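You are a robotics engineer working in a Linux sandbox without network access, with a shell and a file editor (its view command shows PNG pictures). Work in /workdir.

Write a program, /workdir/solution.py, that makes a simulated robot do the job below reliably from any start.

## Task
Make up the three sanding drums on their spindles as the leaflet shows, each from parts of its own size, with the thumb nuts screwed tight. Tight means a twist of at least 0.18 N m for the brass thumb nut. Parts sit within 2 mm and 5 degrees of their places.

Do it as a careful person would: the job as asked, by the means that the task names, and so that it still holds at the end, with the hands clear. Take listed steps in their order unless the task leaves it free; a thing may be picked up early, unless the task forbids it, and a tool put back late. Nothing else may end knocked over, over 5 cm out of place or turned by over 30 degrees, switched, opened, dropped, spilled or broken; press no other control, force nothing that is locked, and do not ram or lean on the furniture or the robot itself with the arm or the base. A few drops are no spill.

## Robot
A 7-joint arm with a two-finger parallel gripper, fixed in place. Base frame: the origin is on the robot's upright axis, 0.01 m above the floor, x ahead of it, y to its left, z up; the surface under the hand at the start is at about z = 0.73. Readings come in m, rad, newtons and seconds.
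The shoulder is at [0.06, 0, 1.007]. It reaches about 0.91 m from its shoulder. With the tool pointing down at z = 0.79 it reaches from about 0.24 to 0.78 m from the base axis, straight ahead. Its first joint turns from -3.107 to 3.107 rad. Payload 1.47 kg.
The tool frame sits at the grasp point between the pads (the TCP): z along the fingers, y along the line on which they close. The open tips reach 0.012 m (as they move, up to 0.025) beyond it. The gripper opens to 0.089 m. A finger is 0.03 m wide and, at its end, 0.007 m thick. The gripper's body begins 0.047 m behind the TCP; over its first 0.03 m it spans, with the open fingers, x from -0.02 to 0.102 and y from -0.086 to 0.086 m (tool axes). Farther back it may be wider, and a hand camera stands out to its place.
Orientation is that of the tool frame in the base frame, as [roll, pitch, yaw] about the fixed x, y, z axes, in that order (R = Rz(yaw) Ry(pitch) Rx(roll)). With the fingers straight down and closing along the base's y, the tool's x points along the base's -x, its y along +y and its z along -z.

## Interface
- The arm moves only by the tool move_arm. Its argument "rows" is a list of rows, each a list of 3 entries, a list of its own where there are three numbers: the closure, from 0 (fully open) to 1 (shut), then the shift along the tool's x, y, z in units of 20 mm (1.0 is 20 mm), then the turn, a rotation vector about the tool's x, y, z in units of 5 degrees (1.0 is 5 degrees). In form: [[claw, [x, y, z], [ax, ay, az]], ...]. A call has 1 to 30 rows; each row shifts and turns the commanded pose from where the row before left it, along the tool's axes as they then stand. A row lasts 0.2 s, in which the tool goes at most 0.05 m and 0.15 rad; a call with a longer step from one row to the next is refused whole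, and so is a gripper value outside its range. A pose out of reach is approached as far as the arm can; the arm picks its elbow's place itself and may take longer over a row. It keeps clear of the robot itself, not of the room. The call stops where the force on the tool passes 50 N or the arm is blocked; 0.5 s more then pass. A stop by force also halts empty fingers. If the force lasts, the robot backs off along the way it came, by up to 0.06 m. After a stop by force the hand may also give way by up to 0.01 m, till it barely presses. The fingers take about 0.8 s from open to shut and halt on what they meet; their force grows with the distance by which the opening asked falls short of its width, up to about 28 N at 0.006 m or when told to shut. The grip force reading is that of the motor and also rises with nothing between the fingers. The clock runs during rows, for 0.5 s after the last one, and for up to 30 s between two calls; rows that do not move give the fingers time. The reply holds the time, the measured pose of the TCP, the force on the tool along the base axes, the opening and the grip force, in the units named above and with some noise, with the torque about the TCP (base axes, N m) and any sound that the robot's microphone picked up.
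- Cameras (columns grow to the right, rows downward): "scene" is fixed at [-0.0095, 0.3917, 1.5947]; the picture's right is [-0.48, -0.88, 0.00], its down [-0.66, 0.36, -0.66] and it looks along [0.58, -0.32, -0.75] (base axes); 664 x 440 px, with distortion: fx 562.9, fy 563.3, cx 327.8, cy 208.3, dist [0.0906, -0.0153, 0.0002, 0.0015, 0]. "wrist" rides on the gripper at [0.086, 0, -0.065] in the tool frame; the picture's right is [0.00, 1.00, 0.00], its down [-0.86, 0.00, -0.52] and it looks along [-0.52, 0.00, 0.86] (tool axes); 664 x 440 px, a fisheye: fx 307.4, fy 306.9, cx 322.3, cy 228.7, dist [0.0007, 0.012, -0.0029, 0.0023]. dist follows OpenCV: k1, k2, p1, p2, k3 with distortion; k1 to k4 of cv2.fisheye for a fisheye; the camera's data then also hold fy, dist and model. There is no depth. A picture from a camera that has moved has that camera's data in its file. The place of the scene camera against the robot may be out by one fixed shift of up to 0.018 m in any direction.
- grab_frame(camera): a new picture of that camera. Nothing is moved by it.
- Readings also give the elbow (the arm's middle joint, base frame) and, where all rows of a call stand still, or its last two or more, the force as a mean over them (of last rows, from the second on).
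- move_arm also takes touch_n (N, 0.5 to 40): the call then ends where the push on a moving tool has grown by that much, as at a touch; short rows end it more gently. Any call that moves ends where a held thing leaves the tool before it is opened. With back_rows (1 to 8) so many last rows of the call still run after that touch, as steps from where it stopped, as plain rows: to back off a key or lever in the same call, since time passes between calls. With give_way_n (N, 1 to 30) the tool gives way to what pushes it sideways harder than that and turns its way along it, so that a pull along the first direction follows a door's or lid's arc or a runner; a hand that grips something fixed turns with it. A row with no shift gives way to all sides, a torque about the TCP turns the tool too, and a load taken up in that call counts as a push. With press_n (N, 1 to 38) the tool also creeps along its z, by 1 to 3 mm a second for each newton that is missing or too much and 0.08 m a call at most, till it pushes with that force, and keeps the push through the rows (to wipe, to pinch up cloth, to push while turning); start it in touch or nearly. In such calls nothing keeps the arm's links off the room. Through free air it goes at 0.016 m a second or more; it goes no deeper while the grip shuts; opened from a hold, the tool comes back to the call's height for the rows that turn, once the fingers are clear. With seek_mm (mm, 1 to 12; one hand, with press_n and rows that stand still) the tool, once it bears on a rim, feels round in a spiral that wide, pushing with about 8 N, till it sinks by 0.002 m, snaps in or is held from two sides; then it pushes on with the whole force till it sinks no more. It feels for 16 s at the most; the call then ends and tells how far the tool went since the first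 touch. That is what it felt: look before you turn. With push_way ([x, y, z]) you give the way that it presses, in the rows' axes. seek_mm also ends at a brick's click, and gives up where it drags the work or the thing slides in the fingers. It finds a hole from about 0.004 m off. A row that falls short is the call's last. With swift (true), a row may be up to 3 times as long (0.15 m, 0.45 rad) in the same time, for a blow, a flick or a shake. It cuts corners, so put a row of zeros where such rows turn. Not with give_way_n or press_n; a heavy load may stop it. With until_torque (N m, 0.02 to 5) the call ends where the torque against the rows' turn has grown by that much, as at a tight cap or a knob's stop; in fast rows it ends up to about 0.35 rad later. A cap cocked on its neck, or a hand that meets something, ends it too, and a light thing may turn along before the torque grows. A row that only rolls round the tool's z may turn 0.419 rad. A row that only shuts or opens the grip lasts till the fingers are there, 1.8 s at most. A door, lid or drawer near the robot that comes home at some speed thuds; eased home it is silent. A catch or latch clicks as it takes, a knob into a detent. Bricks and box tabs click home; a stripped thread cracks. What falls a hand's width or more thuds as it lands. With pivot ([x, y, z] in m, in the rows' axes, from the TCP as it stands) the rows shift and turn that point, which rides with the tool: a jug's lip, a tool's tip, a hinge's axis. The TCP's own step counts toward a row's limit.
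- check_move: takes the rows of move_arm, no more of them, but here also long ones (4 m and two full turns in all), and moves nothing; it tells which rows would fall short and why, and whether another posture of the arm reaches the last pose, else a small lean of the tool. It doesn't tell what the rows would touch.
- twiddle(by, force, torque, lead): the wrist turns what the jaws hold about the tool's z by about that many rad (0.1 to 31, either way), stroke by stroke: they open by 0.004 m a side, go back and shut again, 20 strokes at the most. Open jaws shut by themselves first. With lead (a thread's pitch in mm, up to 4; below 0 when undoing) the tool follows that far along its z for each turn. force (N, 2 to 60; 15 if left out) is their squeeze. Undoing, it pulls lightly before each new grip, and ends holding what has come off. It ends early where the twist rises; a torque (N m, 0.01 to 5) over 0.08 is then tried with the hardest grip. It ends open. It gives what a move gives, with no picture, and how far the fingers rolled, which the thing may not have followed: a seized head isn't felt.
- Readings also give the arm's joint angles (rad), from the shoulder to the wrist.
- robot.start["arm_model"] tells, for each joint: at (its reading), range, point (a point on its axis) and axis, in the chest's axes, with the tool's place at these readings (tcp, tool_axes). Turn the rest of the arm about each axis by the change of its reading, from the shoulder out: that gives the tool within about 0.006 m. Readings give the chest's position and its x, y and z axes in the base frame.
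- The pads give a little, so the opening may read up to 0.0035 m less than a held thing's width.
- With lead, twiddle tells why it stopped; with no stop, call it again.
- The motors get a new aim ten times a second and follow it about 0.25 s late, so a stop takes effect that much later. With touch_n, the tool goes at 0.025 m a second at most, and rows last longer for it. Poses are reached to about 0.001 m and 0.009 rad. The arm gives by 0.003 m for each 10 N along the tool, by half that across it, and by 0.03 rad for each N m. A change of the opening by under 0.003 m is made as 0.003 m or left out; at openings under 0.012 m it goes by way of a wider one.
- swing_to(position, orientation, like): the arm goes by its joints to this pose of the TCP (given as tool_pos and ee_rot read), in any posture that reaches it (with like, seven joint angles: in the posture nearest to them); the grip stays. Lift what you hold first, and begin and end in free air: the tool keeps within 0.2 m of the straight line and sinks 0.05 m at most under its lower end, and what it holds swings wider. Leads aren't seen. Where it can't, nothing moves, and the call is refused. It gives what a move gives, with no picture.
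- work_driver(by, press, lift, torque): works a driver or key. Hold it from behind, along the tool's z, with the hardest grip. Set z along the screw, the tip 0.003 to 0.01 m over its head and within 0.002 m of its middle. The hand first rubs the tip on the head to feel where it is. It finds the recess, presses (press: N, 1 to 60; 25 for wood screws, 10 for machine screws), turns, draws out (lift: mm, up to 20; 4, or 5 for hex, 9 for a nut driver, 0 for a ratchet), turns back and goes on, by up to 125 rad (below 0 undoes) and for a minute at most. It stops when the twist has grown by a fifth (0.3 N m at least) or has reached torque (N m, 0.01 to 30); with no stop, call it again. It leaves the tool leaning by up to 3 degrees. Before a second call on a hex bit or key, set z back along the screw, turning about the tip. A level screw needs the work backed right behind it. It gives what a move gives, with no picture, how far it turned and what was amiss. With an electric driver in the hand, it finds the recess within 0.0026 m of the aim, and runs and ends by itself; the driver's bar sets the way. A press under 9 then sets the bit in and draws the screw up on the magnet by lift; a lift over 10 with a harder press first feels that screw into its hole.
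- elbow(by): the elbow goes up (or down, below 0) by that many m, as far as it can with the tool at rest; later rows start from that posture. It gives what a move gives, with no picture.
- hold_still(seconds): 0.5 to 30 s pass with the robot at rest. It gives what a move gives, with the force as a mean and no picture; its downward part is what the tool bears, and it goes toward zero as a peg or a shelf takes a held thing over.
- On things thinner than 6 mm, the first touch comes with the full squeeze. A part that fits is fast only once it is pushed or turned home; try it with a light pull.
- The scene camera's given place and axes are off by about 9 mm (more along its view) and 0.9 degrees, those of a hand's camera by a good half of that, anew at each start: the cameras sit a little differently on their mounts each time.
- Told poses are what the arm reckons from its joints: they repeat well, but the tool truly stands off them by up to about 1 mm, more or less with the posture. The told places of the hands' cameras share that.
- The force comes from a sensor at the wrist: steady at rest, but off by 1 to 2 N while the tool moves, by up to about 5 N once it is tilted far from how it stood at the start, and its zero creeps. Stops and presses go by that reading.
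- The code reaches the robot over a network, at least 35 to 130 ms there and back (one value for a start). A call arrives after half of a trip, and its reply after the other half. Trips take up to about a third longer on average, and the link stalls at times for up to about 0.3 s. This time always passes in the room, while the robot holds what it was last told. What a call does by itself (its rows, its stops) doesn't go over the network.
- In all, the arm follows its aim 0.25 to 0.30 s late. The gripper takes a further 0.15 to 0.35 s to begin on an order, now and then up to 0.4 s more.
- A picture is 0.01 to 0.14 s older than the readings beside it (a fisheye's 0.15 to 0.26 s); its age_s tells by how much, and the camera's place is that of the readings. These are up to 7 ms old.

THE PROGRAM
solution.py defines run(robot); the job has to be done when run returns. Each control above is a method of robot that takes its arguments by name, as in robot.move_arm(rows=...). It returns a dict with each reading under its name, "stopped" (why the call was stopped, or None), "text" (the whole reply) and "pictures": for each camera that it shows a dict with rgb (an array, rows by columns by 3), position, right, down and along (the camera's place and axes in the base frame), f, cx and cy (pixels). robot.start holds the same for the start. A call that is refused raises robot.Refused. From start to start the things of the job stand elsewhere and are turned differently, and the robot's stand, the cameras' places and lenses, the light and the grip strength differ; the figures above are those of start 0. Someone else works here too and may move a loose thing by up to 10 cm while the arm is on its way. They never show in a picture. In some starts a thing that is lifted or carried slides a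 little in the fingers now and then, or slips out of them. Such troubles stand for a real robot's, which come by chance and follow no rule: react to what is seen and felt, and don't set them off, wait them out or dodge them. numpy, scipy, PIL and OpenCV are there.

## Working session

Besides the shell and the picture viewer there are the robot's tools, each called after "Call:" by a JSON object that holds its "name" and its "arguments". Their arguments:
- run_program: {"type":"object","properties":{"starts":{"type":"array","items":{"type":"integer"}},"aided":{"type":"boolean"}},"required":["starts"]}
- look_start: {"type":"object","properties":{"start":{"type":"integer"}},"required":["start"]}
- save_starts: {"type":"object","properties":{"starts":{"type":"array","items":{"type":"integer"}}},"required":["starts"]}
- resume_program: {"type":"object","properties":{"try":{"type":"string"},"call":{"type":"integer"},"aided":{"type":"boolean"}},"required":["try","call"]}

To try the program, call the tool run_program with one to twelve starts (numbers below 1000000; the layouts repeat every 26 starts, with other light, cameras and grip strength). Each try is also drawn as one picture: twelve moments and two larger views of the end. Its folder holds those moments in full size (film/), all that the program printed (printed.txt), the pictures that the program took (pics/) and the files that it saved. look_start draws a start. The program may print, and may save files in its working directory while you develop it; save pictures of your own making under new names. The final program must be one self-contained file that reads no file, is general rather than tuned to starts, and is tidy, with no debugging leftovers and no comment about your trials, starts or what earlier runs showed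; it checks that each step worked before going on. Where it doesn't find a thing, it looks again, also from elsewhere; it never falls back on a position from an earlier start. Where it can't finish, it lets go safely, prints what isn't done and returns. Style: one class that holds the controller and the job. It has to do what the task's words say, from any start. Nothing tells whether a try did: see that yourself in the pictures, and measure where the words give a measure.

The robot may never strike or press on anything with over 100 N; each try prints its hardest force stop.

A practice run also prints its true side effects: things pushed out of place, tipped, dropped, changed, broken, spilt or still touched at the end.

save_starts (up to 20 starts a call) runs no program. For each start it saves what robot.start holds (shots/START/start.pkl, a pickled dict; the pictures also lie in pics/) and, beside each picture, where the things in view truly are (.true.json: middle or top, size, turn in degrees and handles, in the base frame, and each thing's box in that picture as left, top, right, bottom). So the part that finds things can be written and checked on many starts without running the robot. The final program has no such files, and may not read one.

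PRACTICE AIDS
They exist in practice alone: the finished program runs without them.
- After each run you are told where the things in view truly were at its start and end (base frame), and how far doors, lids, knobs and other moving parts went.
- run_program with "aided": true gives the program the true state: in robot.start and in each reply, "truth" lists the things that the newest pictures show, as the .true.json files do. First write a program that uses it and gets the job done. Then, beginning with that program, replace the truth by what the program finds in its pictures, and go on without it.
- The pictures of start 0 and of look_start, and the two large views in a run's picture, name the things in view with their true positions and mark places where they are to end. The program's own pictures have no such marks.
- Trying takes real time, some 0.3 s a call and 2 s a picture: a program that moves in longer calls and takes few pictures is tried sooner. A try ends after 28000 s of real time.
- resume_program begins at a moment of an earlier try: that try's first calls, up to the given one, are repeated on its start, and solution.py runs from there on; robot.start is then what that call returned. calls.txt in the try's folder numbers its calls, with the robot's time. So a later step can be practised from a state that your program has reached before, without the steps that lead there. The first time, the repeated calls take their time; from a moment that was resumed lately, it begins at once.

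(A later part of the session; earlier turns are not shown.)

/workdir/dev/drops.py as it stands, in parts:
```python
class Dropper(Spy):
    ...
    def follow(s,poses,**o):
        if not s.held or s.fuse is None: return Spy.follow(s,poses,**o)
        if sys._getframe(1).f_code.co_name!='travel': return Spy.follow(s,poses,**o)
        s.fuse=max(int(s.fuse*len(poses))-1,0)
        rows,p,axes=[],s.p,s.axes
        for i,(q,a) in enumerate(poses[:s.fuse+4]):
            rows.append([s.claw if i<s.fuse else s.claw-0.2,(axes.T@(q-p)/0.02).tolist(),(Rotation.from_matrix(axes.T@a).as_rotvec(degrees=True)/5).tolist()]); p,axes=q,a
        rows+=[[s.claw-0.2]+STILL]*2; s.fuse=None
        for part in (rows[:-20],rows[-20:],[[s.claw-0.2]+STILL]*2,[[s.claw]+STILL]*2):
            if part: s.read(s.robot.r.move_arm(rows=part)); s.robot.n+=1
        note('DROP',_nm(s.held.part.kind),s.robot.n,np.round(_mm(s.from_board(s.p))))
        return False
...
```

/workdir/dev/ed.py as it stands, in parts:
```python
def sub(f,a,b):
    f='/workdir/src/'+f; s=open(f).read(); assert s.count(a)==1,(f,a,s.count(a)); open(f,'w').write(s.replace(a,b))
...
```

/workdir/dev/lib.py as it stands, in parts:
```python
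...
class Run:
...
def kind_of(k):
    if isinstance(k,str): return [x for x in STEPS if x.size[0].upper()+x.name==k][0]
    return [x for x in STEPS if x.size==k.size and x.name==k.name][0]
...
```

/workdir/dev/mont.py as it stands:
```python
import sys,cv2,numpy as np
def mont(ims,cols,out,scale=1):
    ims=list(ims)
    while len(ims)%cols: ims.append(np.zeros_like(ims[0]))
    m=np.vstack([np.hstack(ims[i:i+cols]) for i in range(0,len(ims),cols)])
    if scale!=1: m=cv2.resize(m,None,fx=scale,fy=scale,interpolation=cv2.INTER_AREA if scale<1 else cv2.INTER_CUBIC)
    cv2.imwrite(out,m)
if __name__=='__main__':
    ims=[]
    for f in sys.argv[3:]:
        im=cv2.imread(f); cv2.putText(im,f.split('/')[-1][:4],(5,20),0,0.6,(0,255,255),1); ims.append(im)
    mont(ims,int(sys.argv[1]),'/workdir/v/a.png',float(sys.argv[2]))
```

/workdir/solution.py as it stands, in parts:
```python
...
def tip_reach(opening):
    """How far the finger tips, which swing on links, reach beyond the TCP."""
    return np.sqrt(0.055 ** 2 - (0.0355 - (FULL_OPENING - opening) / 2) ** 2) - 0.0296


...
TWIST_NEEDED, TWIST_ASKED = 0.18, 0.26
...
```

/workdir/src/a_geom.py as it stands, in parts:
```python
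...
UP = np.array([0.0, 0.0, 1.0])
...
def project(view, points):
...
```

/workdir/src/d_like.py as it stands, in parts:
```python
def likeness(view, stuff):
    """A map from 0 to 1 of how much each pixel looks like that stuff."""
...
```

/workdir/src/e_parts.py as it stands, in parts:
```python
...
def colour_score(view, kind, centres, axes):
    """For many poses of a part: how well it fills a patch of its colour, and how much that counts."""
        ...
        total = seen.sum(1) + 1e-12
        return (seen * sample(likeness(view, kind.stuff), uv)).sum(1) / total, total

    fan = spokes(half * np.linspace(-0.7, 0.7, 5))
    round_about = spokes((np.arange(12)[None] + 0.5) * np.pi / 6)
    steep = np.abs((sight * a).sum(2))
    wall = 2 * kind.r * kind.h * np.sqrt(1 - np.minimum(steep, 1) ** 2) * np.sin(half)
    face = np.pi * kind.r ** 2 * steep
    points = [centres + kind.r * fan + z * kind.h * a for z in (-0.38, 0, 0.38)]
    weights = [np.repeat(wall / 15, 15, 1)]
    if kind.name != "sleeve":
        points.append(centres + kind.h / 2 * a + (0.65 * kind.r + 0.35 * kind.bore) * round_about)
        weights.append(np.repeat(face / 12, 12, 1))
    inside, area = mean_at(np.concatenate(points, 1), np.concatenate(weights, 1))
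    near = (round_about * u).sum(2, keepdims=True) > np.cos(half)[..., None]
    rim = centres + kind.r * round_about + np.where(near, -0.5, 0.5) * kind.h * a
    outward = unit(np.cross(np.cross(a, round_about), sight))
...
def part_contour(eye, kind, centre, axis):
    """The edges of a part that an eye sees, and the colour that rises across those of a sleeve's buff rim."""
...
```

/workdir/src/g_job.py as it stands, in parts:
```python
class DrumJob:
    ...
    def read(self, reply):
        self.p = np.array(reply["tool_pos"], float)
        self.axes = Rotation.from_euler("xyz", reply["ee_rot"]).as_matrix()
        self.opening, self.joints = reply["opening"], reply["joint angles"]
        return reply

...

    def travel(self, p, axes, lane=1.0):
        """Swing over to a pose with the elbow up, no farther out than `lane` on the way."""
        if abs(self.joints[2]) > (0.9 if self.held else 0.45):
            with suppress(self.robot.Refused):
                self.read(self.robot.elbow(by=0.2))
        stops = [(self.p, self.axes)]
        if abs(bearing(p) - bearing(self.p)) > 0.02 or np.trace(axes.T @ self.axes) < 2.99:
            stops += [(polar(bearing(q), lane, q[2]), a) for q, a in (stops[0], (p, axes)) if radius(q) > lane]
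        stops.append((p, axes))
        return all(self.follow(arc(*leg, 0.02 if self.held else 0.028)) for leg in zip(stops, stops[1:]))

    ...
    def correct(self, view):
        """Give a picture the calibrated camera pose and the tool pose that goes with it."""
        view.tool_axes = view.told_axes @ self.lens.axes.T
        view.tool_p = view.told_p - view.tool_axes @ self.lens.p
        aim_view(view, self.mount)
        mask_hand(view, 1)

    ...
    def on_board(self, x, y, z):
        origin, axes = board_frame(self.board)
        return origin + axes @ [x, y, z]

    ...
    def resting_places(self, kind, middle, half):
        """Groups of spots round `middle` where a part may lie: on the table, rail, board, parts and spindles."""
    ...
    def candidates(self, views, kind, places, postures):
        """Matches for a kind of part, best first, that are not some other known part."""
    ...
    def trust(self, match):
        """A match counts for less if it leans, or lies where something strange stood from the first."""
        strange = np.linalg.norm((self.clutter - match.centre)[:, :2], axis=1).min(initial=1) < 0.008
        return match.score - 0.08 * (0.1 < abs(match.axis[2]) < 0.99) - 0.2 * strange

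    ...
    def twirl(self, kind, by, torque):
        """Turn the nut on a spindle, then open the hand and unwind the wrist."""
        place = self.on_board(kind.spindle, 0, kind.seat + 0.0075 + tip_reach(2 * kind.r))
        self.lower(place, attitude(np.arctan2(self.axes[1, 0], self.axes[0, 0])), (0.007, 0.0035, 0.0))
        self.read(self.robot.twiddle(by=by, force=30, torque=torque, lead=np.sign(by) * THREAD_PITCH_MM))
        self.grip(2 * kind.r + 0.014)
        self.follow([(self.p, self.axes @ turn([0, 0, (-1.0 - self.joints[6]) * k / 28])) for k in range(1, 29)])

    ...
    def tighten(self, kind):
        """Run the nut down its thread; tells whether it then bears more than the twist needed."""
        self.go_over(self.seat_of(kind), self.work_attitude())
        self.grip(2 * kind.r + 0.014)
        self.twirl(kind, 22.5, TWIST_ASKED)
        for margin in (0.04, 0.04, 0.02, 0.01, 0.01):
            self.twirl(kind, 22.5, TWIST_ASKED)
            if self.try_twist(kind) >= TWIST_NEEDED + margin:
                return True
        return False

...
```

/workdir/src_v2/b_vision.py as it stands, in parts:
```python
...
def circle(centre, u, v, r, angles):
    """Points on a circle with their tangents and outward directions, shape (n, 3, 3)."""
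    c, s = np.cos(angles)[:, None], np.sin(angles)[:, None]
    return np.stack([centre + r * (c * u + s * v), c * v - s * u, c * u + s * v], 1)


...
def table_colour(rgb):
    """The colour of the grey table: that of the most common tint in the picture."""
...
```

Call:
{"name": "run_program", "arguments": {"starts": [33,35,39,41,42,44], "aided": true}}

```text
start 33: the program ran to its end; ended at 1729 s after 805 calls; force stops 0; side effects: none; picture: runs/023_start33/film.png
truly, at the start (base frame, m): small flange middle [0.553, 0.001, 0.735], turned -99.0 degrees; small rubber drum middle [0.833, -0.049, 0.753], turned -177.0 degrees; small sanding sleeve middle [0.516, -0.651, 0.753], turned -169.0 degrees; small washer middle [0.657, -0.313, 0.746], turned -127.0 degrees; medium flange middle [0.472, -0.068, 0.735], turned 34.0 degrees; medium rubber drum middle [0.446, -0.189, 0.753], turned 74.0 degrees; medium sanding sleeve middle [0.454, -0.493, 0.753], turned -96.0 degrees; medium washer middle [0.615, -0.366, 0.746], turned -129.0 degrees; large flange middle [0.766, -0.082, 0.735], turned 135.0 degrees; large rubber drum middle [0.733, 0.05, 0.753], turned -19.0 degrees; large sanding sleeve middle [0.368, -0.242, 0.753], turned 81.0 degrees; large washer middle [0.704, -0.253, 0.746], turned -130.0 degrees; brass thumb nut middle [0.345, -0.456, 0.738], turned -168.0 degrees; brass thumb nut middle [0.507, -0.444, 0.738], turned -15.0 degrees; brass thumb nut middle [0.236, -0.447, 0.738], turned 164.0 degrees; sanding drum leaflet middle [0.789, -0.439, 0.863], turned -125.0 degrees
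truly, at the end (base frame, m): small flange middle [0.637, -0.172, 0.757], turned -64.0 degrees; small rubber drum middle [0.637, -0.172, 0.784], turned -165.0 degrees; small sanding sleeve middle [0.637, -0.172, 0.784], turned -107.0 degrees; small washer middle [0.637, -0.172, 0.809], turned -175.0 degrees; medium flange middle [0.583, -0.244, 0.757], turned 80.0 degrees; medium rubber drum middle [0.583, -0.244, 0.784], turned 98.0 degrees; medium sanding sleeve middle [0.583, -0.244, 0.784], turned -36.0 degrees; medium washer middle [0.583, -0.244, 0.809], turned -160.0 degrees; large flange middle [0.525, -0.32, 0.757], turned 153.0 degrees; large rubber drum middle [0.525, -0.32, 0.784], turned -17.0 degrees; large sanding sleeve middle [0.525, -0.32, 0.784], turned 131.0 degrees; large washer middle [0.526, -0.32, 0.809], turned -174.0 degrees; brass thumb nut middle [0.583, -0.245, 0.818], turned -124.0 degrees; brass thumb nut middle [0.637, -0.173, 0.818], turned 25.0 degrees; brass thumb nut middle [0.526, -0.32, 0.818], turned -136.0 degrees
irm check_place Lnut view 115 call 804 True edges 0.68 colour 0.91 shift [-0.1 -0.1] err [-0.4 -0.3 -0.3]
                                                                                                                                                                                                                                                                                                                                                                                                                                                                                                                                                                                                                                                                                                                                                                                                                                                                                                                                                                                                                                                                                                                                                                                                                                                                   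                                                                                                                                                                                                                                                                                                                                                                                                                                                                                                                                                                                                                                                                                                                                                                                                             
81 3: the held thing left the tool; th
pick failed Sflange 82
search Sflange True call 82 v 21 + 4 moved 1 at [-183. -172.  -18.] tilt 0 score 1.71 err (0.4, 0) cpu 0
143 4: the held thing left the tool; th
pick failed Mflange 144
search Mflange True call 144 v 33 + 4 moved 0 at [ -79. -195.  -18.] tilt 0 score 1.69 err (0.4, 0) cpu 0
fitted 15 twists dz -1.0 0.27/19 0.26/27 0.24/28 cpu 28

start 35: the program ran to its end; ended at 1557 s after 733 calls; force stops 0; side effects: none; picture: runs/023_start35/film.png
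truly, at the start (base frame, m): small flange middle [0.578, 0.264, 0.739], turned 56.0 degrees; small rubber drum middle [0.554, 0.054, 0.758], turned 55.0 degrees; small sanding sleeve middle [0.664, -0.381, 0.757], turned -56.0 degrees; small washer middle [0.726, -0.101, 0.75], turned -101.0 degrees; medium flange middle [0.811, 0.25, 0.739], turned -132.0 degrees; medium rubber drum middle [0.454, 0.002, 0.758], turned -126.0 degrees; medium sanding sleeve middle [0.478, -0.287, 0.757], turned 68.0 degrees; medium washer middle [0.713, -0.164, 0.75], turned -101.0 degrees; large flange middle [0.746, 0.106, 0.739], turned 56.0 degrees; large rubber drum middle [0.545, 0.345, 0.758], turned -124.0 degrees; large sanding sleeve middle [0.44, -0.207, 0.757], turned -108.0 degrees; large washer middle [0.74, -0.032, 0.75], turned -101.0 degrees; brass thumb nut middle [0.542, 0.001, 0.742], turned 52.0 degrees; brass thumb nut middle [0.484, -0.462, 0.742], turned -131.0 degrees; brass thumb nut middle [0.527, -0.084, 0.742], turned 55.0 degrees; steel spacer middle [0.641, 0.375, 0.742], turned -101.0 degrees
truly, at the end (base frame, m): small flange middle [0.648, 0.017, 0.761], turned 24.0 degrees; small rubber drum middle [0.648, 0.017, 0.789], turned 79.0 degrees; small sanding sleeve middle [0.648, 0.017, 0.788], turned 9.0 degrees; small washer middle [0.647, 0.017, 0.813], turned -148.0 degrees; medium flange middle [0.63, -0.071, 0.761], turned -111.0 degrees; medium rubber drum middle [0.63, -0.071, 0.789], turned -91.0 degrees; medium sanding sleeve middle [0.63, -0.07, 0.788], turned 135.0 degrees; medium washer middle [0.63, -0.071, 0.813], turned -135.0 degrees; large flange middle [0.611, -0.164, 0.761], turned 79.0 degrees; large rubber drum middle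 [0.611, -0.164, 0.789], turned -125.0 degrees; large sanding sleeve middle [0.611, -0.164, 0.788], turned -45.0 degrees; large washer middle [0.611, -0.165, 0.813], turned -147.0 degrees; brass thumb nut middle [0.647, 0.017, 0.822], turned -77.0 degrees; brass thumb nut middle [0.611, -0.165, 0.822], turned -64.0 degrees; brass thumb nut middle [0.63, -0.071, 0.822], turned -64.0 degrees
                                                                                                                                                                                                                                                                                                                                                                                                                                                                                                                                                                                                                                                                                                                                                                                                                                                                                                                                                                                                                                                                                                                                                                                                                                                                                                                                                                                                                                                                                                                                                                                                                                                                                                                                                                                                                                                                                                                                                                                                                                                  
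137 6: the held thing left the tool; th
pick failed Mflange 138
search Mflange True call 138 v 29 + 4 moved 1 at [-303.   16.  -18.] tilt 0 score 1.67 err (1.1, 0) cpu 0
unconfirmed pick Mflange v 34 e 0.42 c 0.00 80
pick failed Mflange 161
search Mflange True call 161 v 35 + 4 moved 80 at [-324.  -61.  -18.] tilt 0 score 1.76 err (0.6, 0) cpu 0
slipped Msleeve [-0.2  0.6  2.9] 1 v 75
slide seen Msleeve [-0.   0.   2.6] 0 deg v 75
slipped Lwasher [-1.   0.5  0.8] 3 v 95
fitted 15 twists dz -0.4 0.30/1 0.26/4 0.27/10 cpu 26

start 39: the program ran to its end; ended at 1758 s after 851 calls; force stops 0; side effects: none; picture: runs/023_start39/film.png
truly, at the start (base frame, m): small flange middle [0.705, 0.191, 0.753], turned 176.0 degrees; small rubber drum middle [0.561, 0.401, 0.772], turned -132.0 degrees; small sanding sleeve middle [0.681, -0.212, 0.771], turned 95.0 degrees; small washer middle [0.692, 0.04, 0.764], turned -91.0 degrees; medium flange middle [0.688, 0.348, 0.753], turned -100.0 degrees; medium rubber drum middle [0.441, -0.061, 0.772], turned -37.0 degrees; medium sanding sleeve middle [0.446, -0.202, 0.771], turned -2.0 degrees; medium washer middle [0.692, -0.025, 0.764], turned -91.0 degrees; large flange middle [0.456, 0.226, 0.753], turned -106.0 degrees; large rubber drum middle [0.577, 0.278, 0.772], turned 83.0 degrees; large sanding sleeve middle [0.363, -0.149, 0.771], turned 92.0 degrees; large washer middle [0.693, 0.11, 0.764], turned -91.0 degrees; brass thumb nut middle [0.801, -0.279, 0.756], turned 1.0 degrees; brass thumb nut middle [0.572, -0.131, 0.756], turned -28.0 degrees; brass thumb nut middle [0.703, -0.124, 0.756], turned 88.0 degrees
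truly, at the end (base frame, m): small flange middle [0.594, 0.141, 0.775], turned 172.0 degrees; small rubber drum middle [0.594, 0.141, 0.803], turned -134.0 degrees; small sanding sleeve middle [0.594, 0.141, 0.802], turned 157.0 degrees; small washer middle [0.594, 0.141, 0.827], turned -140.0 degrees; medium flange middle [0.593, 0.051, 0.775], turned -82.0 degrees; medium rubber drum middle [0.592, 0.051, 0.803], turned 12.0 degrees; medium sanding sleeve middle [0.592, 0.051, 0.802], turned 70.0 degrees; medium washer middle [0.592, 0.051, 0.827], turned -112.0 degrees; large flange middle [0.591, -0.044, 0.775], turned -97.0 degrees; large rubber drum middle [0.591, -0.044, 0.803], turned 96.0 degrees; large sanding sleeve middle [0.591, -0.044, 0.802], turned 163.0 degrees; large washer middle [0.591, -0.044, 0.827], turned -135.0 degrees; brass thumb nut middle [0.591, -0.044, 0.836], turned 47.0 degrees; brass thumb nut middle [0.594, 0.141, 0.836], turned 99.0 degrees; brass thumb nut middle [0.592, 0.051, 0.836], turned 127.0 degrees
.26 3.142 4 the twist at the wrist rose to the torque asked for [1.011, 1.028, -1.452, 1.848, 1.065, 1.33, -0.237]
  twist 0.2866666666666667 call 843
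  confirm check_place Lnut view 110 call 849 True edges 0.67 colour 0.92 shift [ 0.1 -0.7] err [ 1.4 -1.3  0.6]
                                                                                                                                                                                                                                                                                                                                                                                                                                                                                                                                                                                                                                                                                                                                                                                                                                                                                                                                                                                                                                                                                                                                                                                                                                                                                                                                                                                                                                                                                                                                                                                                                                                                                                                                                                                                                                                                                                                                                                                                                                                                                
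unconfirmed pick Mnut v 88 e 0.06 c 0.00 94
pick failed Mnut 578
search Mnut True call 578 v 89 + 4 moved 96 at [238. 180. -12.] tilt 0 score 1.64 err (2.6, 0) cpu 0
fitted 15 twists dz -2.9 0.29/19 0.07/28 0.30/5 0.03/28 0.29/7 cpu 26

start 41: the program ran to its end; ended at 1853 s after 870 calls; force stops 0; side effects: none; picture: runs/023_start41/film.png
truly, at the start (base frame, m): small flange middle [0.786, 0.209, 0.737], turned 78.0 degrees; small rubber drum middle [0.494, 0.124, 0.756], turned -161.0 degrees; small sanding sleeve middle [0.613, -0.196, 0.755], turned -25.0 degrees; small washer middle [0.713, -0.025, 0.748], turned -99.0 degrees; medium flange middle [0.485, 0.06, 0.737], turned -84.0 degrees; medium rubber drum middle [0.875, 0.203, 0.756], turned 51.0 degrees; medium sanding sleeve middle [0.635, -0.351, 0.755], turned -42.0 degrees; medium washer middle [0.703, -0.077, 0.748], turned -100.0 degrees; large flange middle [0.481, 0.367, 0.737], turned 14.0 degrees; large rubber drum middle [0.718, 0.332, 0.756], turned -18.0 degrees; large sanding sleeve middle [0.531, -0.211, 0.755], turned 43.0 degrees; large washer middle [0.724, 0.044, 0.748], turned -99.0 degrees; brass thumb nut middle [0.559, -0.402, 0.74], turned 157.0 degrees; brass thumb nut middle [0.357, -0.107, 0.74], turned -111.0 degrees; brass thumb nut middle [0.507, -0.006, 0.74], turned 103.0 degrees
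truly, at the end (base frame, m): small flange middle [0.629, 0.09, 0.759], turned 104.0 degrees; small rubber drum middle [0.629, 0.089, 0.787], turned -138.0 degrees; small sanding sleeve middle [0.63, 0.089, 0.786], turned -41.0 degrees; small washer middle [0.629, 0.089, 0.811], turned -146.0 degrees; medium flange middle [0.616, 0.0, 0.759], turned -107.0 degrees; medium rubber drum middle [0.616, 0.001, 0.787], turned 73.0 degrees; medium sanding sleeve middle [0.616, 0.001, 0.786], turned 25.0 degrees; medium washer middle [0.616, 0.001, 0.811], turned -142.0 degrees; large flange middle [0.601, -0.094, 0.759], turned 7.0 degrees; large rubber drum middle [0.601, -0.094, 0.787], turned -9.0 degrees; large sanding sleeve middle [0.601, -0.094, 0.786], turned 109.0 degrees; large washer middle [0.601, -0.093, 0.811], turned -114.0 degrees; brass thumb nut middle [0.601, -0.094, 0.82], turned -144.0 degrees; brass thumb nut middle [0.616, 0.0, 0.82], turned -66.0 degrees; brass thumb nut middle [0.629, 0.089, 0.82], turned -19.0 degrees; sanding drum leaflet middle [0.844, -0.077, 0.865], turned -100.0 degrees
                                                                                                                                                                                                                                                                                                                                                                                                                                                                                                                                                                                                                                                                                                                                                                                                                                                                                                                                                                                                                                                                                                                                                                                                                                                                                                                   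                                                                                                                                                                                                                                                                                                                                                                                                                                                                                                                                                                                                                                                                                                                                            
weak Ssleeve 1.13
weak Msleeve 1.07
weak Lsleeve 1.13
unconfirmed pick Sflange v 22 e 0.31 c 0.00 78
pick failed Sflange 100
search Sflange True call 100 v 23 + 4 moved 78 at [-251.  129.  -18.] tilt 0 score 1.71 err (0.8, 0) cpu 0
468 7: the held thing left the tool; th
468 heard: thud
pick failed Lsleeve 469
search Lsleeve True call 469 v 79 + 30 moved 1 at [216. -50.   0.] tilt 0 score 1.05 err (1.1, 0) cpu 3
slide seen Lnut [ 0.1  0.  -1.9] -0 deg v 144
fitted 15 twists dz -0.4 0.27/4 0.30/6 0.30/10 cpu 30

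start 42: the program ran to its end; ended at 1667 s after 758 calls; force stops 0; side effects: none; picture: runs/023_start42/film.png
truly, at the start (base frame, m): small flange middle [0.524, -0.048, 0.749], turned 145.0 degrees; small rubber drum middle [0.799, 0.093, 0.768], turned -132.0 degrees; small sanding sleeve middle [0.416, -0.505, 0.767], turned 35.0 degrees; small washer middle [0.692, -0.196, 0.76], turned -102.0 degrees; medium flange middle [0.751, -0.011, 0.749], turned 150.0 degrees; medium rubber drum middle [0.556, 0.17, 0.768], turned 54.0 degrees; medium sanding sleeve middle [0.718, -0.443, 0.767], turned -115.0 degrees; medium washer middle [0.677, -0.262, 0.76], turned -104.0 degrees; large flange middle [0.598, 0.059, 0.749], turned 65.0 degrees; large rubber drum middle [0.651, 0.151, 0.768], turned -65.0 degrees; large sanding sleeve middle [0.45, -0.432, 0.767], turned -104.0 degrees; large washer middle [0.706, -0.127, 0.76], turned -102.0 degrees; brass thumb nut middle [0.434, -0.099, 0.752], turned 152.0 degrees; brass thumb nut middle [0.477, -0.302, 0.752], turned 101.0 degrees; brass thumb nut middle [0.493, -0.225, 0.752], turned -67.0 degrees
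truly, at the end (base frame, m): small flange middle [0.615, -0.077, 0.771], turned 138.0 degrees; small rubber drum middle [0.615, -0.077, 0.799], turned -106.0 degrees; small sanding sleeve middle [0.614, -0.076, 0.798], turned 133.0 degrees; small washer middle [0.614, -0.077, 0.823], turned 35.0 degrees; medium flange middle [0.596, -0.166, 0.771], turned 140.0 degrees; medium rubber drum middle [0.596, -0.165, 0.799], turned 67.0 degrees; medium sanding sleeve middle [0.596, -0.165, 0.798], turned -25.0 degrees; medium washer middle [0.596, -0.166, 0.823], turned -129.0 degrees; large flange middle [0.576, -0.258, 0.771], turned 93.0 degrees; large rubber drum middle [0.576, -0.258, 0.799], turned -46.0 degrees; large sanding sleeve middle [0.577, -0.258, 0.798], turned 6.0 degrees; large washer middle [0.576, -0.258, 0.823], turned -146.0 degrees; brass thumb nut middle [0.576, -0.259, 0.832], turned -179.0 degrees; brass thumb nut middle [0.614, -0.077, 0.832], turned -65.0 degrees; brass thumb nut middle [0.596, -0.166, 0.832], turned 124.0 degrees
                                                                                                                                                                                                                                                                                                                                                                                                                                                                                                                                                                                                                                                                                                                                                                                                                                                                                                                                                                                                                                                                                                                                                                                                                                                                                                                                                                             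                                                                                                                                                                                                                                                                                                                                                                                                                                                                                          
weak Ssleeve 1.13
unconfirmed pick Sflange v 19 e 0.19 c 0.00 73
pick failed Sflange 77
search Sflange True call 77 v 20 + 4 moved 72 at [-177.  -93.  -18.] tilt 0 score 1.77 err (0.5, 0) cpu 0
345 10: it sank and bears again, or is 
369 9: the held thing left the tool; th
369 heard: thud
search Msleeve True call 370 v 65 + 4 moved 2 at [191.  52.   0.] tilt 0 score 1.45 err (0.5, 0) cpu 0
432 6: the held thing left the tool; th
pick failed Lsleeve 433
search Lsleeve True call 433 v 77 + 4 moved 4 at [289. -86.   0.] tilt 0 score 1.35 err (0.2, 0) cpu 0
slipped Swasher [ 0.8 -0.4 -1.8] 0 v 89
slide seen Swasher [ 0.   0.  -1.3] 0 deg v 89
fitted 15 twists dz -0.8 0.34/2 0.31/8 0.28/5 cpu 27

start 44: the program ran to its end; ended at 1594 s after 725 calls; force stops 0; side effects: none; picture: runs/023_start44/film.png
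truly, at the start (base frame, m): small flange middle [0.429, 0.273, 0.745], turned -71.0 degrees; small rubber drum middle [0.759, 0.4, 0.764], turned 109.0 degrees; small sanding sleeve middle [0.769, -0.285, 0.763], turned 92.0 degrees; small washer middle [0.697, 0.079, 0.756], turned -86.0 degrees; medium flange middle [0.394, 0.205, 0.745], turned -60.0 degrees; medium rubber drum middle [0.354, 0.316, 0.764], turned 37.0 degrees; medium sanding sleeve middle [0.673, -0.124, 0.763], turned -174.0 degrees; medium washer middle [0.701, 0.014, 0.756], turned -86.0 degrees; large flange middle [0.473, 0.073, 0.745], turned 90.0 degrees; large rubber drum middle [0.651, 0.358, 0.764], turned 106.0 degrees; large sanding sleeve middle [0.351, -0.206, 0.763], turned -38.0 degrees; large washer middle [0.692, 0.149, 0.756], turned -86.0 degrees; brass thumb nut middle [0.52, -0.09, 0.748], turned 138.0 degrees; brass thumb nut middle [0.696, -0.182, 0.748], turned -38.0 degrees; brass thumb nut middle [0.625, -0.289, 0.748], turned -20.0 degrees
truly, at the end (base frame, m): small flange middle [0.59, 0.172, 0.767], turned -39.0 degrees; small rubber drum middle [0.59, 0.172, 0.795], turned 160.0 degrees; small sanding sleeve middle [0.591, 0.172, 0.794], turned 163.0 degrees; small washer middle [0.59, 0.172, 0.819], turned -134.0 degrees; medium flange middle [0.596, 0.082, 0.767], turned -44.0 degrees; medium rubber drum middle [0.596, 0.082, 0.795], turned 38.0 degrees; medium sanding sleeve middle [0.596, 0.082, 0.794], turned -95.0 degrees; medium washer middle [0.596, 0.082, 0.819], turned -121.0 degrees; large flange middle [0.603, -0.013, 0.767], turned 120.0 degrees; large rubber drum middle [0.603, -0.013, 0.795], turned 123.0 degrees; large sanding sleeve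 middle [0.603, -0.013, 0.794], turned 46.0 degrees; large washer middle [0.603, -0.013, 0.819], turned -133.0 degrees; brass thumb nut middle [0.59, 0.172, 0.828], turned -56.0 degrees; brass thumb nut middle [0.603, -0.013, 0.828], turned -20.0 degrees; brass thumb nut middle [0.596, 0.082, 0.828], turned 42.0 degrees
, -0.199, 1.888, 0.096, 0.887, 1.009]
  twist 0.27999999999999997 call 718
  confirm check_place Lnut view 107 call 723 True edges 0.71 colour 0.90 shift [ 0.2 -0.1] err [-0.8 -0.4  0.3]
                                                                                                                                                                                                                                                                                                                                                                                                                                                                                                                                                                                                                                                                                                                                                                                                                                                                                                                                                                                                                                                                                                                                                                                                                                                                                                                                                                                                                                                                                                                                                                                                                                                                                                                                                                                                                                                                                                                                                                   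                                                                                                             
unconfirmed pick Lflange v 29 e 0.13 c 0.00 72
pick failed Lflange 134
search Lflange True call 134 v 30 + 4 moved 73 at [ -32. -191.  -18.] tilt 0 score 1.74 err (1.1, 0) cpu 1
265 10: it sank and bears again, or is 
358 10: it sank and bears again, or is 
fitted 15 twists dz 0.5 0.28/13 0.32/4 0.28/13 cpu 26
```

```bash
cd /workdir && grep -E "twiddle|twist" runs/023_start39/printed.txt | cut -c1-170; sed -n 1,22p runs/023_start41/printed.txt | cut -c1-150; cat > /tmp/t.py <<'E'
exec(open('dev/lib.py').read())
rows=[]
R=Run('023_start41'); j=R.job; V=R[79:83]
j.loose,j.fitted=pickle.loads(V[0].state)
for p in j.loose+j.fitted: p.kind=kind_of(p.kind)
k=kind_of('Lsleeve'); part=[p for p in j.loose if p.kind is k][0]
m=j.candidates(V,k,j.resting_places(k,part.centre,0.06)[:1],[UP[None]])[0]; print(m.edges,m.colour,j.trust(m))
A=[];B=[]
for v in V:
    u=project(v,m.centre); s=45; sc=4
    im=cv2.resize(cv2.getRectSubPix(np.clip(v.tone[:,:,::-1]*200,0,255).astype(np.uint8),(2*s,2*s),tuple(map(float,u))),None,fx=sc,fy=sc,interpolation=cv2.INTER_CUBIC)
    for q in (project(v,part_contour(v.p,k,m.centre,m.axis)[0][:,0])-u+s)*sc: cv2.circle(im,tuple(np.round(q).astype(int)),1,(0,0,255),-1)
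    A.append(im); B.append(cv2.cvtColor(cv2.resize(cv2.getRectSubPix((likeness(v,'blue')*255).astype(np.uint8),(2*s,2*s),tuple(map(float,u))),(360,360)),cv2.COLOR_GRAY2BGR))
    print(colour_score(v,k,m.centre[None],UP[None]),table_colour(v.rgb))
cv2.imwrite('/tmp/a.png',np.vstack([np.hstack(A),np.hstack(B)]))
E
python3 /tmp/t.py
```

```text
   twiddle 533 0.26 19.548 7 None [0.871, 0.492, -0.707, 1.84, 0.403, 0.951, 3.058]
   twiddle 539 0.26 19.338 8 None [0.464, 0.405, -0.239, 1.84, 0.134, 0.918, 1.81]
  twist 0.29 call 565
   twiddle 657 0.26 19.722 7 None [0.813, 0.457, -0.801, 1.927, 0.417, 0.915, 3.061]
   twiddle 663 0.26 16.633 7 None [1.19, 1.171, -1.548, 1.836, 1.197, 1.452, 3.084]
  twist 0.06666666666666667 call 698
   twiddle 702 0.26 0.192 2 the twist at the wrist rose to the torque asked for [1.145, 0.852, -1.319, 1.861, 0.911, 1.199, 0.74]
  twist 0.3 call 714
   twiddle 784 0.26 19.897 7 None [0.574, 0.436, -0.738, 1.922, 0.386, 0.922, 3.058]
   twiddle 790 0.26 13.544 8 None [0.951, 1.621, -1.862, 1.822, 1.557, 1.871, 3.061]
  twist 0.026666666666666665 call 825
   twiddle 829 0.26 3.142 4 the twist at the wrist rose to the torque asked for [1.011, 1.028, -1.452, 1.848, 1.065, 1.33, -0.237]
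  twist 0.2866666666666667 call 843
fitted 15 twists dz -2.9 0.29/19 0.07/28 0.30/5 0.03/28 0.29/7 cpu 26
calibrate (array([ 0.6146, -0.0048,  0.7556, -1.7228]), array([ 0.0035,  0.0006,  0.0031, -0.0037,  0.0047, -0.005 ]), np.float64(0.7478591817316841))
   stop 64 move_arm touch [0.6217, 0.0452, 0.7806] [-0.5, -0.1, 0.5] 0.0196
   stop 65 move_arm touch [0.6217, 0.0451, 0.7806] [-0.6, -0.2, 0.3] 0.0196
felt -0.00042041337168396975
Sflange [0.7857 0.2087 0.7377] 0.93 1.85
Mflange [0.4842 0.0603 0.7377] 0.91 1.84
Lflange [0.4815 0.3672 0.7377] 0.71 1.65
Sdrum [0.4938 0.1236 0.7562] 0.75 1.43
Mdrum [0.8749 0.2029 0.7562] 0.83 1.50
Ldrum [0.7184 0.332  0.7562] 0.84 1.53
Ssleeve [ 0.6123 -0.1959  0.7557] 0.68 1.13
!! weak Ssleeve 1.13
Msleeve [ 0.6356 -0.3511  0.7557] 0.61 1.07
!! weak Msleeve 1.07
Lsleeve [ 0.531  -0.2105  0.7557] 0.70 1.13
!! weak Lsleeve 1.13
Swasher [ 0.7126 -0.0251  0.7487] 0.98 1.77
Mwasher [ 0.7025 -0.077   0.7487] 0.99 1.92
Lwasher [0.7232 0.0441 0.7487] 1.00 1.94
Snut [ 0.5069 -0.0056  0.7431] 0.71 1.55
Mnut [ 0.3565 -0.107   0.7431] 0.65 1.37
Lnut [ 0.559  -0.4012  0.7431] 0.55 1.31
0.5817307692307693 0.43039107162348367 1.012121840854253
(array([0.5282]), array([0.8536], dtype=float32)) [131. 128. 115.]
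(array([0.4836]), array([1.], dtype=float32)) [117. 115. 103.]
(array([0.3238]), array([0.9762], dtype=float32)) [124. 122. 109.]
(array([0.4224]), array([0.7947], dtype=float32)) [126. 123. 111.]
```

View /tmp/a.png

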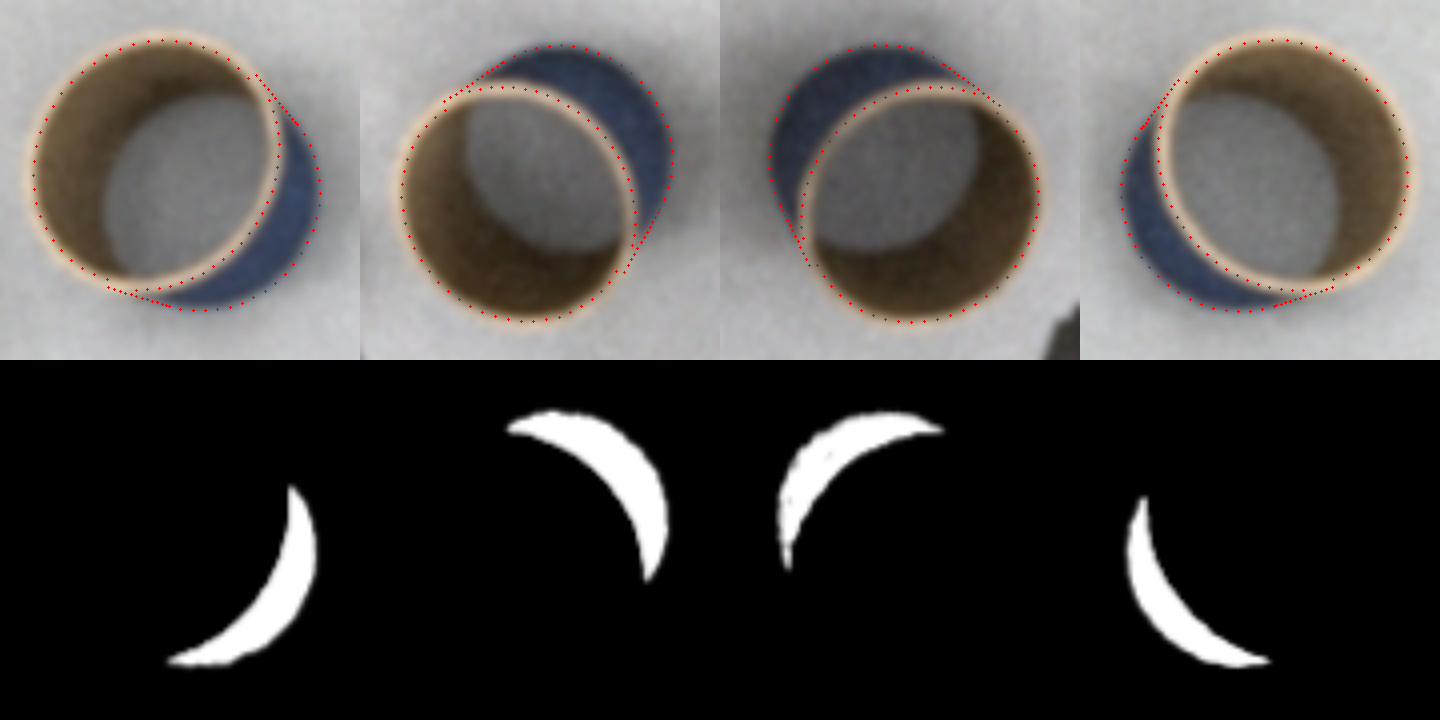

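```bash
cd /workdir && for d in 023_start33 023_start35 023_start41 023_start42 023_start44 021_start27; do echo $d; grep -E "^   twiddle|^  twist" runs/$d/printed.txt | sed 's/the twist at the wrist rose to the torque asked for/TQ/' | cut -c1-120 | head -6; done; grep -B8 "twiddle 533" runs/023_start39/printed.txt | cut -c1-160; sed -n 528,542p runs/023_start39/calls.txt
```

```text
023_start33
   twiddle 602 0.26 19.373 7 None [0.284, 0.714, -0.742, 1.6, 0.55, 1.042, 2.918]
   twiddle 608 0.26 19.548 7 None [0.246, 0.686, -0.677, 1.616, 0.478, 1.005, 2.892]
  twist 0.26666666666666666 call 634
   twiddle 676 0.26 19.548 7 None [0.194, 0.634, -0.756, 1.737, 0.499, 0.974, 2.957]
   twiddle 682 0.26 19.722 7 None [0.18, 0.641, -0.749, 1.719, 0.508, 0.993, 2.998]
  twist 0.26 call 716
023_start35
   twiddle 588 0.26 19.548 7 None [0.501, 0.599, -0.581, 1.684, 0.405, 0.976, 3.026]
   twiddle 594 0.26 18.396 8 TQ [0.194, 0.527, -0.195, 1.696, 0.117, 0.925, 1.093]
  twist 0.29666666666666663 call 602
   twiddle 644 0.26 19.722 7 None [0.398, 0.557, -0.609, 1.768, 0.384, 0.923, 3.06]
   twiddle 650 0.26 17.959 8 TQ [0.042, 0.487, -0.187, 1.758, 0.094, 0.908, 0.768]
  twist 0.26 call 661
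023_start41
   twiddle 722 0.26 19.373 7 None [0.564, 0.538, -0.478, 1.744, 0.297, 0.934, 2.997]
   twiddle 728 0.26 18.361 8 TQ [0.297, 0.501, -0.166, 1.737, 0.105, 0.925, 1.274]
  twist 0.2733333333333333 call 739
   twiddle 780 0.26 19.722 7 None [0.677, 0.571, -0.784, 1.827, 0.494, 0.951, 3.06]
   twiddle 786 0.26 18.71 8 TQ [0.264, 0.445, -0.298, 1.843, 0.178, 0.885, 1.307]
  twist 0.30000000000000004 call 799
023_start42
   twiddle 612 0.26 19.722 7 None [0.468, 0.538, -0.707, 1.791, 0.412, 0.979, 3.035]
   twiddle 618 0.26 18.902 8 None [0.164, 0.454, -0.351, 1.799, 0.197, 0.937, 1.606]
  twist 0.3433333333333334 call 627
   twiddle 671 0.26 19.897 7 None [0.353, 0.545, -0.759, 1.812, 0.452, 0.956, 3.021]
   twiddle 677 0.26 17.925 8 TQ [-0.056, 0.44, -0.283, 1.812, 0.166, 0.915, 0.848]
  twist 0.3133333333333333 call 692
023_start44
   twiddle 563 0.26 19.548 7 None [0.84, 0.504, -0.604, 1.819, 0.349, 0.939, 3.074]
   twiddle 569 0.26 18.361 8 TQ [0.389, 0.421, -0.086, 1.838, 0.042, 0.888, 1.054]
  twist 0.27999999999999997 call 589
   twiddle 632 0.26 19.722 7 None [0.752, 0.468, -0.675, 1.89, 0.372, 0.916, 3.06]
   twiddle 638 0.26 18.256 8 TQ [0.354, 0.375, -0.218, 1.913, 0.093, 0.86, 1.232]
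  twist 0.32 call 649
021_start27
   twiddle 610 0.26 19.373 7 None [0.894, 0.593, -0.463, 1.632, 0.293, 0.993, 2.993]
   twiddle 616 0.26 19.722 7 None [0.833, 0.569, -0.386, 1.648, 0.253, 0.969, 3.04]
  twist 0.21666666666666667 call 651
   twiddle 655 0.26 15.359 7 None [0.824, 0.569, -0.375, 1.639, 0.241, 0.986, 3.012]
  twist 0.22333333333333333 call 690
   twiddle 730 0.26 19.548 7 None [0.721, 0.508, -0.415, 1.752, 0.26, 0.925, 3.044]
 plan Snut [ 0.5727 -0.1312  0.759 ] [-0. -0.  1.] r 0.529 side -80 tilt 0 lean 0 gap 14.9 width 25 margin 8 square True stretch 0.454 cpu 0.1
  confirm fetch Snut view 81 call 497 True edges 0.72 colour 0.93 shift [ 0.4 -1.3] err [ 1.1 -1.5  0.6]
  confirm pick Snut view 82 call 500 True edges 0.81 colour 0.94 shift [-0.5 -0.1] err [ 0.6 -1.6  0.6]
  pick Snut True call 508 [0.586, 0.4, -0.948, 1.876, 0.374, 1.054, 1.141] 0.0252
  in hand: true-believed [-0.2 -1.2 -0.1] 1 view 84
   stop 520 move_arm touch [0.5947, 0.1401, 0.8672] [0.3, -0.4, 0.6] 0.0252
  thread_on Snut True call 520 [-0.1 -0.5  7.4] 27.1
  confirm check_place Snut view 85 call 527 True edges 0.79 colour 0.97 shift [ 0.  -0.6] err [ 0.7 -1.1  0.1]
   twiddle 533 0.26 19.548 7 None [0.871, 0.492, -0.707, 1.84, 0.403, 0.951, 3.058]
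528 852.0 s move_arm
529 853.5 s move_arm
530 856.2 s move_arm
531 857.4 s move_arm
532 858.6 s move_arm
533 925.6 s twiddle
534 926.6 s move_arm
535 933.2 s move_arm
536 934.6 s move_arm
537 935.8 s move_arm
538 937.0 s move_arm
539 1013.4 s twiddle
540 1014.4 s move_arm
541 1021.0 s move_arm
542 1022.0 s hold_still
```

```bash
cd /workdir && cat > /tmp/t.py <<'E'
exec(open('dev/lib.py').read())
src=open('src/e_parts.py').read()
exec(src.replace("for z in (-0.38, 0, 0.38)]","for z in (-ZF, 0, ZF)]"))
for d in sorted(glob.glob('runs/02[013]*')):
    R=Run(d[5:]); j=R.job; V=R[1:18]; j.loose=[]; j.fitted=[]
    for v in V: j.correct(v)
    out=[]
    for ZF in (0.38,0.25):
        row=[]
        for kk in ('Ssleeve','Msleeve','Lsleeve','Sdrum','Snut'):
            k=kind_of(kk); M=j.candidates(V,k,j.resting_places(k,j.board[:3],0.56)[:1],[UP[None]]); n=2 if kk=='Snut' else 0
            row.append('%.2f/%.2f'%(M[n].score,M[n+1].score if len(M)>n+1 else 0))
        out.append(' '.join(row))
    print(d[5:],' | '.join(out),flush=True)
E
python3 /tmp/t.py
```

```text
020_start15 1.64/0.69 1.54/0.00 1.48/0.00 1.62/0.80 1.48/0.78 | 1.75/0.79 1.67/0.00 1.69/0.00 1.63/0.82 1.49/0.78
020_start17 1.30/0.63 1.60/0.00 1.23/0.00 1.59/0.77 1.42/0.80 | 1.44/0.77 1.76/0.00 1.47/0.00 1.61/0.79 1.43/0.80
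020_start20 1.54/0.66 1.70/0.00 1.46/0.00 1.59/0.69 1.44/0.64 | 1.67/0.79 1.82/0.00 1.67/0.00 1.62/0.71 1.45/0.64
020_start21 1.16/0.67 1.27/0.00 1.38/0.00 1.57/0.71 1.47/0.75 | 1.29/0.78 1.46/0.00 1.60/0.00 1.60/0.74 1.49/0.76
020_start22 1.23/0.51 1.26/0.00 1.60/0.00 1.52/0.82 1.35/0.63 | 1.37/0.65 1.46/0.00 1.78/0.00 1.56/0.84 1.35/0.64
021_start27 1.50/0.62 1.51/0.00 1.32/0.00 1.61/0.67 1.53/0.73 | 1.67/0.80 1.66/0.00 1.55/0.00 1.64/0.69 1.54/0.73
021_start29 1.30/0.72 1.63/0.00 1.68/0.00 1.66/0.78 1.34/0.79 | 1.47/0.78 1.78/0.00 1.90/0.00 1.67/0.81 1.35/0.79
021_start31 1.22/0.60 1.57/0.00 1.29/0.00 1.55/0.73 1.42/0.72 | 1.38/0.72 1.72/0.00 1.53/0.00 1.58/0.75 1.43/0.72
021_start32 1.20/0.62 1.34/0.00 1.38/0.00 1.66/0.69 1.59/0.67 | 1.33/0.77 1.52/0.00 1.62/0.00 1.69/0.70 1.60/0.66
023_start33 1.37/0.63 1.44/0.00 1.61/0.00 1.62/0.76 1.54/0.68 | 1.54/0.75 1.63/0.00 1.80/0.00 1.65/0.77 1.55/0.68
023_start35 1.30/0.69 1.53/0.00 1.42/0.00 1.61/0.84 1.52/0.76 | 1.41/0.77 1.71/0.00 1.66/0.00 1.61/0.83 1.52/0.77
023_start39 1.29/0.63 1.17/0.00 1.19/0.00 1.51/0.73 1.45/0.83 | 1.43/0.70 1.32/0.00 1.44/0.00 1.54/0.76 1.46/0.83
023_start41 1.13/0.59 1.07/0.00 1.13/0.00 1.43/0.78 1.31/0.74 | 1.29/0.68 1.24/0.00 1.37/0.00 1.45/0.82 1.32/0.74
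023_start42 1.13/0.67 1.39/0.00 1.28/0.00 1.54/0.73 1.53/0.81 | 1.29/0.75 1.53/0.00 1.54/0.00 1.57/0.76 1.55/0.81
023_start44 1.25/0.54 1.57/0.00 1.37/0.00 1.58/0.76 1.31/0.82 | 1.42/0.71 1.75/0.00 1.62/0.00 1.61/0.78 1.31/0.82
```

```bash
cd /workdir && cat > /tmp/e.py <<'E'
exec(open('dev/ed.py').read())
sub('e_parts.py',"for z in (-0.38, 0, 0.38)]","for z in (-0.25, 0, 0.25)]")
sub('g_job.py','''    def travel(self, p, axes, lane=1.0):
        """Swing over to a pose with the elbow up, no farther out than `lane` on the way."""
        if abs(self.joints[2]) > (0.9 if self.held else 0.45):
            with suppress(self.robot.Refused):
                self.read(self.robot.elbow(by=0.2))
''','''    def right_elbow(self):
        """Bring the elbow back up if it has drifted aside."""
        if abs(self.joints[2]) > (0.9 if self.held else 0.45):
            with suppress(self.robot.Refused):
                self.read(self.robot.elbow(by=0.2))

    def travel(self, p, axes, lane=1.0):
        """Swing over to a pose, no farther out than `lane` on the way."""
        self.right_elbow()
''')
sub('g_job.py','''        place = self.on_board(kind.spindle, 0, kind.seat + 0.0075 + tip_reach(2 * kind.r))
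''','''        place = self.on_board(kind.spindle, 0, kind.seat + 0.0075 + tip_reach(2 * kind.r))
        self.right_elbow()
''')
sub('g_job.py','''        self.twirl(kind, 22.5, TWIST_ASKED)
        for margin in (0.04, 0.04, 0.02, 0.01, 0.01):
            self.twirl(kind, 22.5, TWIST_ASKED)
''','''        for _ in range(2):
            self.twirl(kind, 15.6, TWIST_ASKED)
        for margin in (0.04, 0.04, 0.02, 0.01, 0.01):
            self.twirl(kind, 15.6, TWIST_ASKED)
''')
E
python3 /tmp/e.py; sed -i "s/if sys._getframe(1).f_code.co_name!='travel'/if sys._getframe(2).f_code.co_name!='travel'/" dev/drops.py; sed -i "s/print(' '\*2000); print('\\\\n'.join(EVENTS)\[-1000:\])/print('.'*2000); print('\\\\n'.join(e for e in EVENTS if not e.startswith(('DROP','search','not thr','pick fail','slipped')) and 'left the tool' not in e and 'thud' not in e)[-700:])/" dev/spy.py; tail -2 dev/spy.py; python3 dev/t_search.py '022_start39' '022_start40' '023*' | grep -E "sleeve|drum"; cat src/*.py dev/spy.py dev/drops.py > solution.py; python3 -c "import solution"
```

```text
        pickle.dump(({k:v for k,v in vars(j).items() if k!='robot'},LOG),open('log.pkl','wb'))
        print('.'*2000); print('\n'.join(e for e in EVENTS if not e.startswith(('DROP','search','not thr','pick fail','slipped')) and 'left the tool' not in e and 'thud' not in e)[-700:]); print('fitted',len(j.fitted),'twists',*TW,'cpu %.0f'%time.process_time())
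022_start39 Mdrum 61 true tilt 0 | 1.63 t0 e0.8; | next [] n 1 cpu 0
022_start39 Mdrum 68 true tilt 0 | 1.70 t0 e1.2; 0.46 t0 e154.5; | next 0.46 t0 e154.5 n 2 cpu 0
022_start39 Ssleeve 85 true tilt 90 | 1.38 t90 e1.6; 0.73 t0 e11.4; | next [] n 3 cpu 0
022_start39 Ssleeve 92 true tilt 90 | 1.50 t90 e1.3; 0.84 t0 e11.0; | next 0.72 t0 e349.2 n 6 cpu 1
022_start39 Msleeve 107 true tilt 90 | 1.59 t90 e0.4; 0.70 t0 e11.1; | next 0.39 t0 e40.5 n 4 cpu 0
022_start39 Msleeve 114 true tilt 90 | 1.44 t90 e1.5; 0.67 t0 e3.2; | next [] n 2 cpu 0
022_start39 Lsleeve 129 true tilt 90 | 1.48 t90 e1.2; 0.62 t0 e24.0; | next [] n 2 cpu 0
022_start39 Lsleeve 139 true tilt 90 | 1.48 t90 e1.2; 0.51 t0 e25.1; | next [] n 4 cpu 0
022_start40 Sdrum 50 true tilt 90 | 1.36 t90 e0.7; 0.74 t89 e158.8; | next 0.58 t90 e157.3 n 8 cpu 1
022_start40 Sdrum 57 true tilt 90 | 1.28 t90 e0.5; 0.68 t85 e141.9; | next 0.63 t90 e143.5 n 6 cpu 1
022_start40 Ldrum 77 true tilt 90 | 1.34 t90 e0.5; 0.93 t0 e3.5; | next 0.36 t90 e209.2 n 3 cpu 1
022_start40 Ldrum 84 true tilt 90 | 1.34 t90 e0.8; 0.81 t90 e188.4; | next 0.75 t90 e187.7 n 10 cpu 1
022_start40 Lsleeve 100 true tilt None | 1.57 t0 eNone; | next [] n 1 cpu 0
022_start40 Ssleeve 107 true tilt None | 1.51 t90 eNone; 0.78 t0 eNone; | next 0.74 t0 eNone n 6 cpu 0
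022_start40 Ssleeve 114 true tilt None | 1.33 t90 eNone; 0.71 t0 eNone; | next 0.69 t0 eNone n 9 cpu 1
022_start40 Msleeve 129 true tilt None | 1.47 t90 eNone; 0.64 t0 eNone; | next [] n 2 cpu 0
022_start40 Msleeve 139 true tilt None | 1.54 t0 eNone; | next [] n 1 cpu 0
023_start41 Lsleeve 79 true tilt 0 | 1.35 t0 e1.0; | next [] n 1 cpu 0
023_start42 Msleeve 65 true tilt 0 | 1.72 t0 e0.5; | next [] n 1 cpu 0
023_start42 Lsleeve 77 true tilt 0 | 1.64 t0 e0.2; | next [] n 1 cpu 0
```

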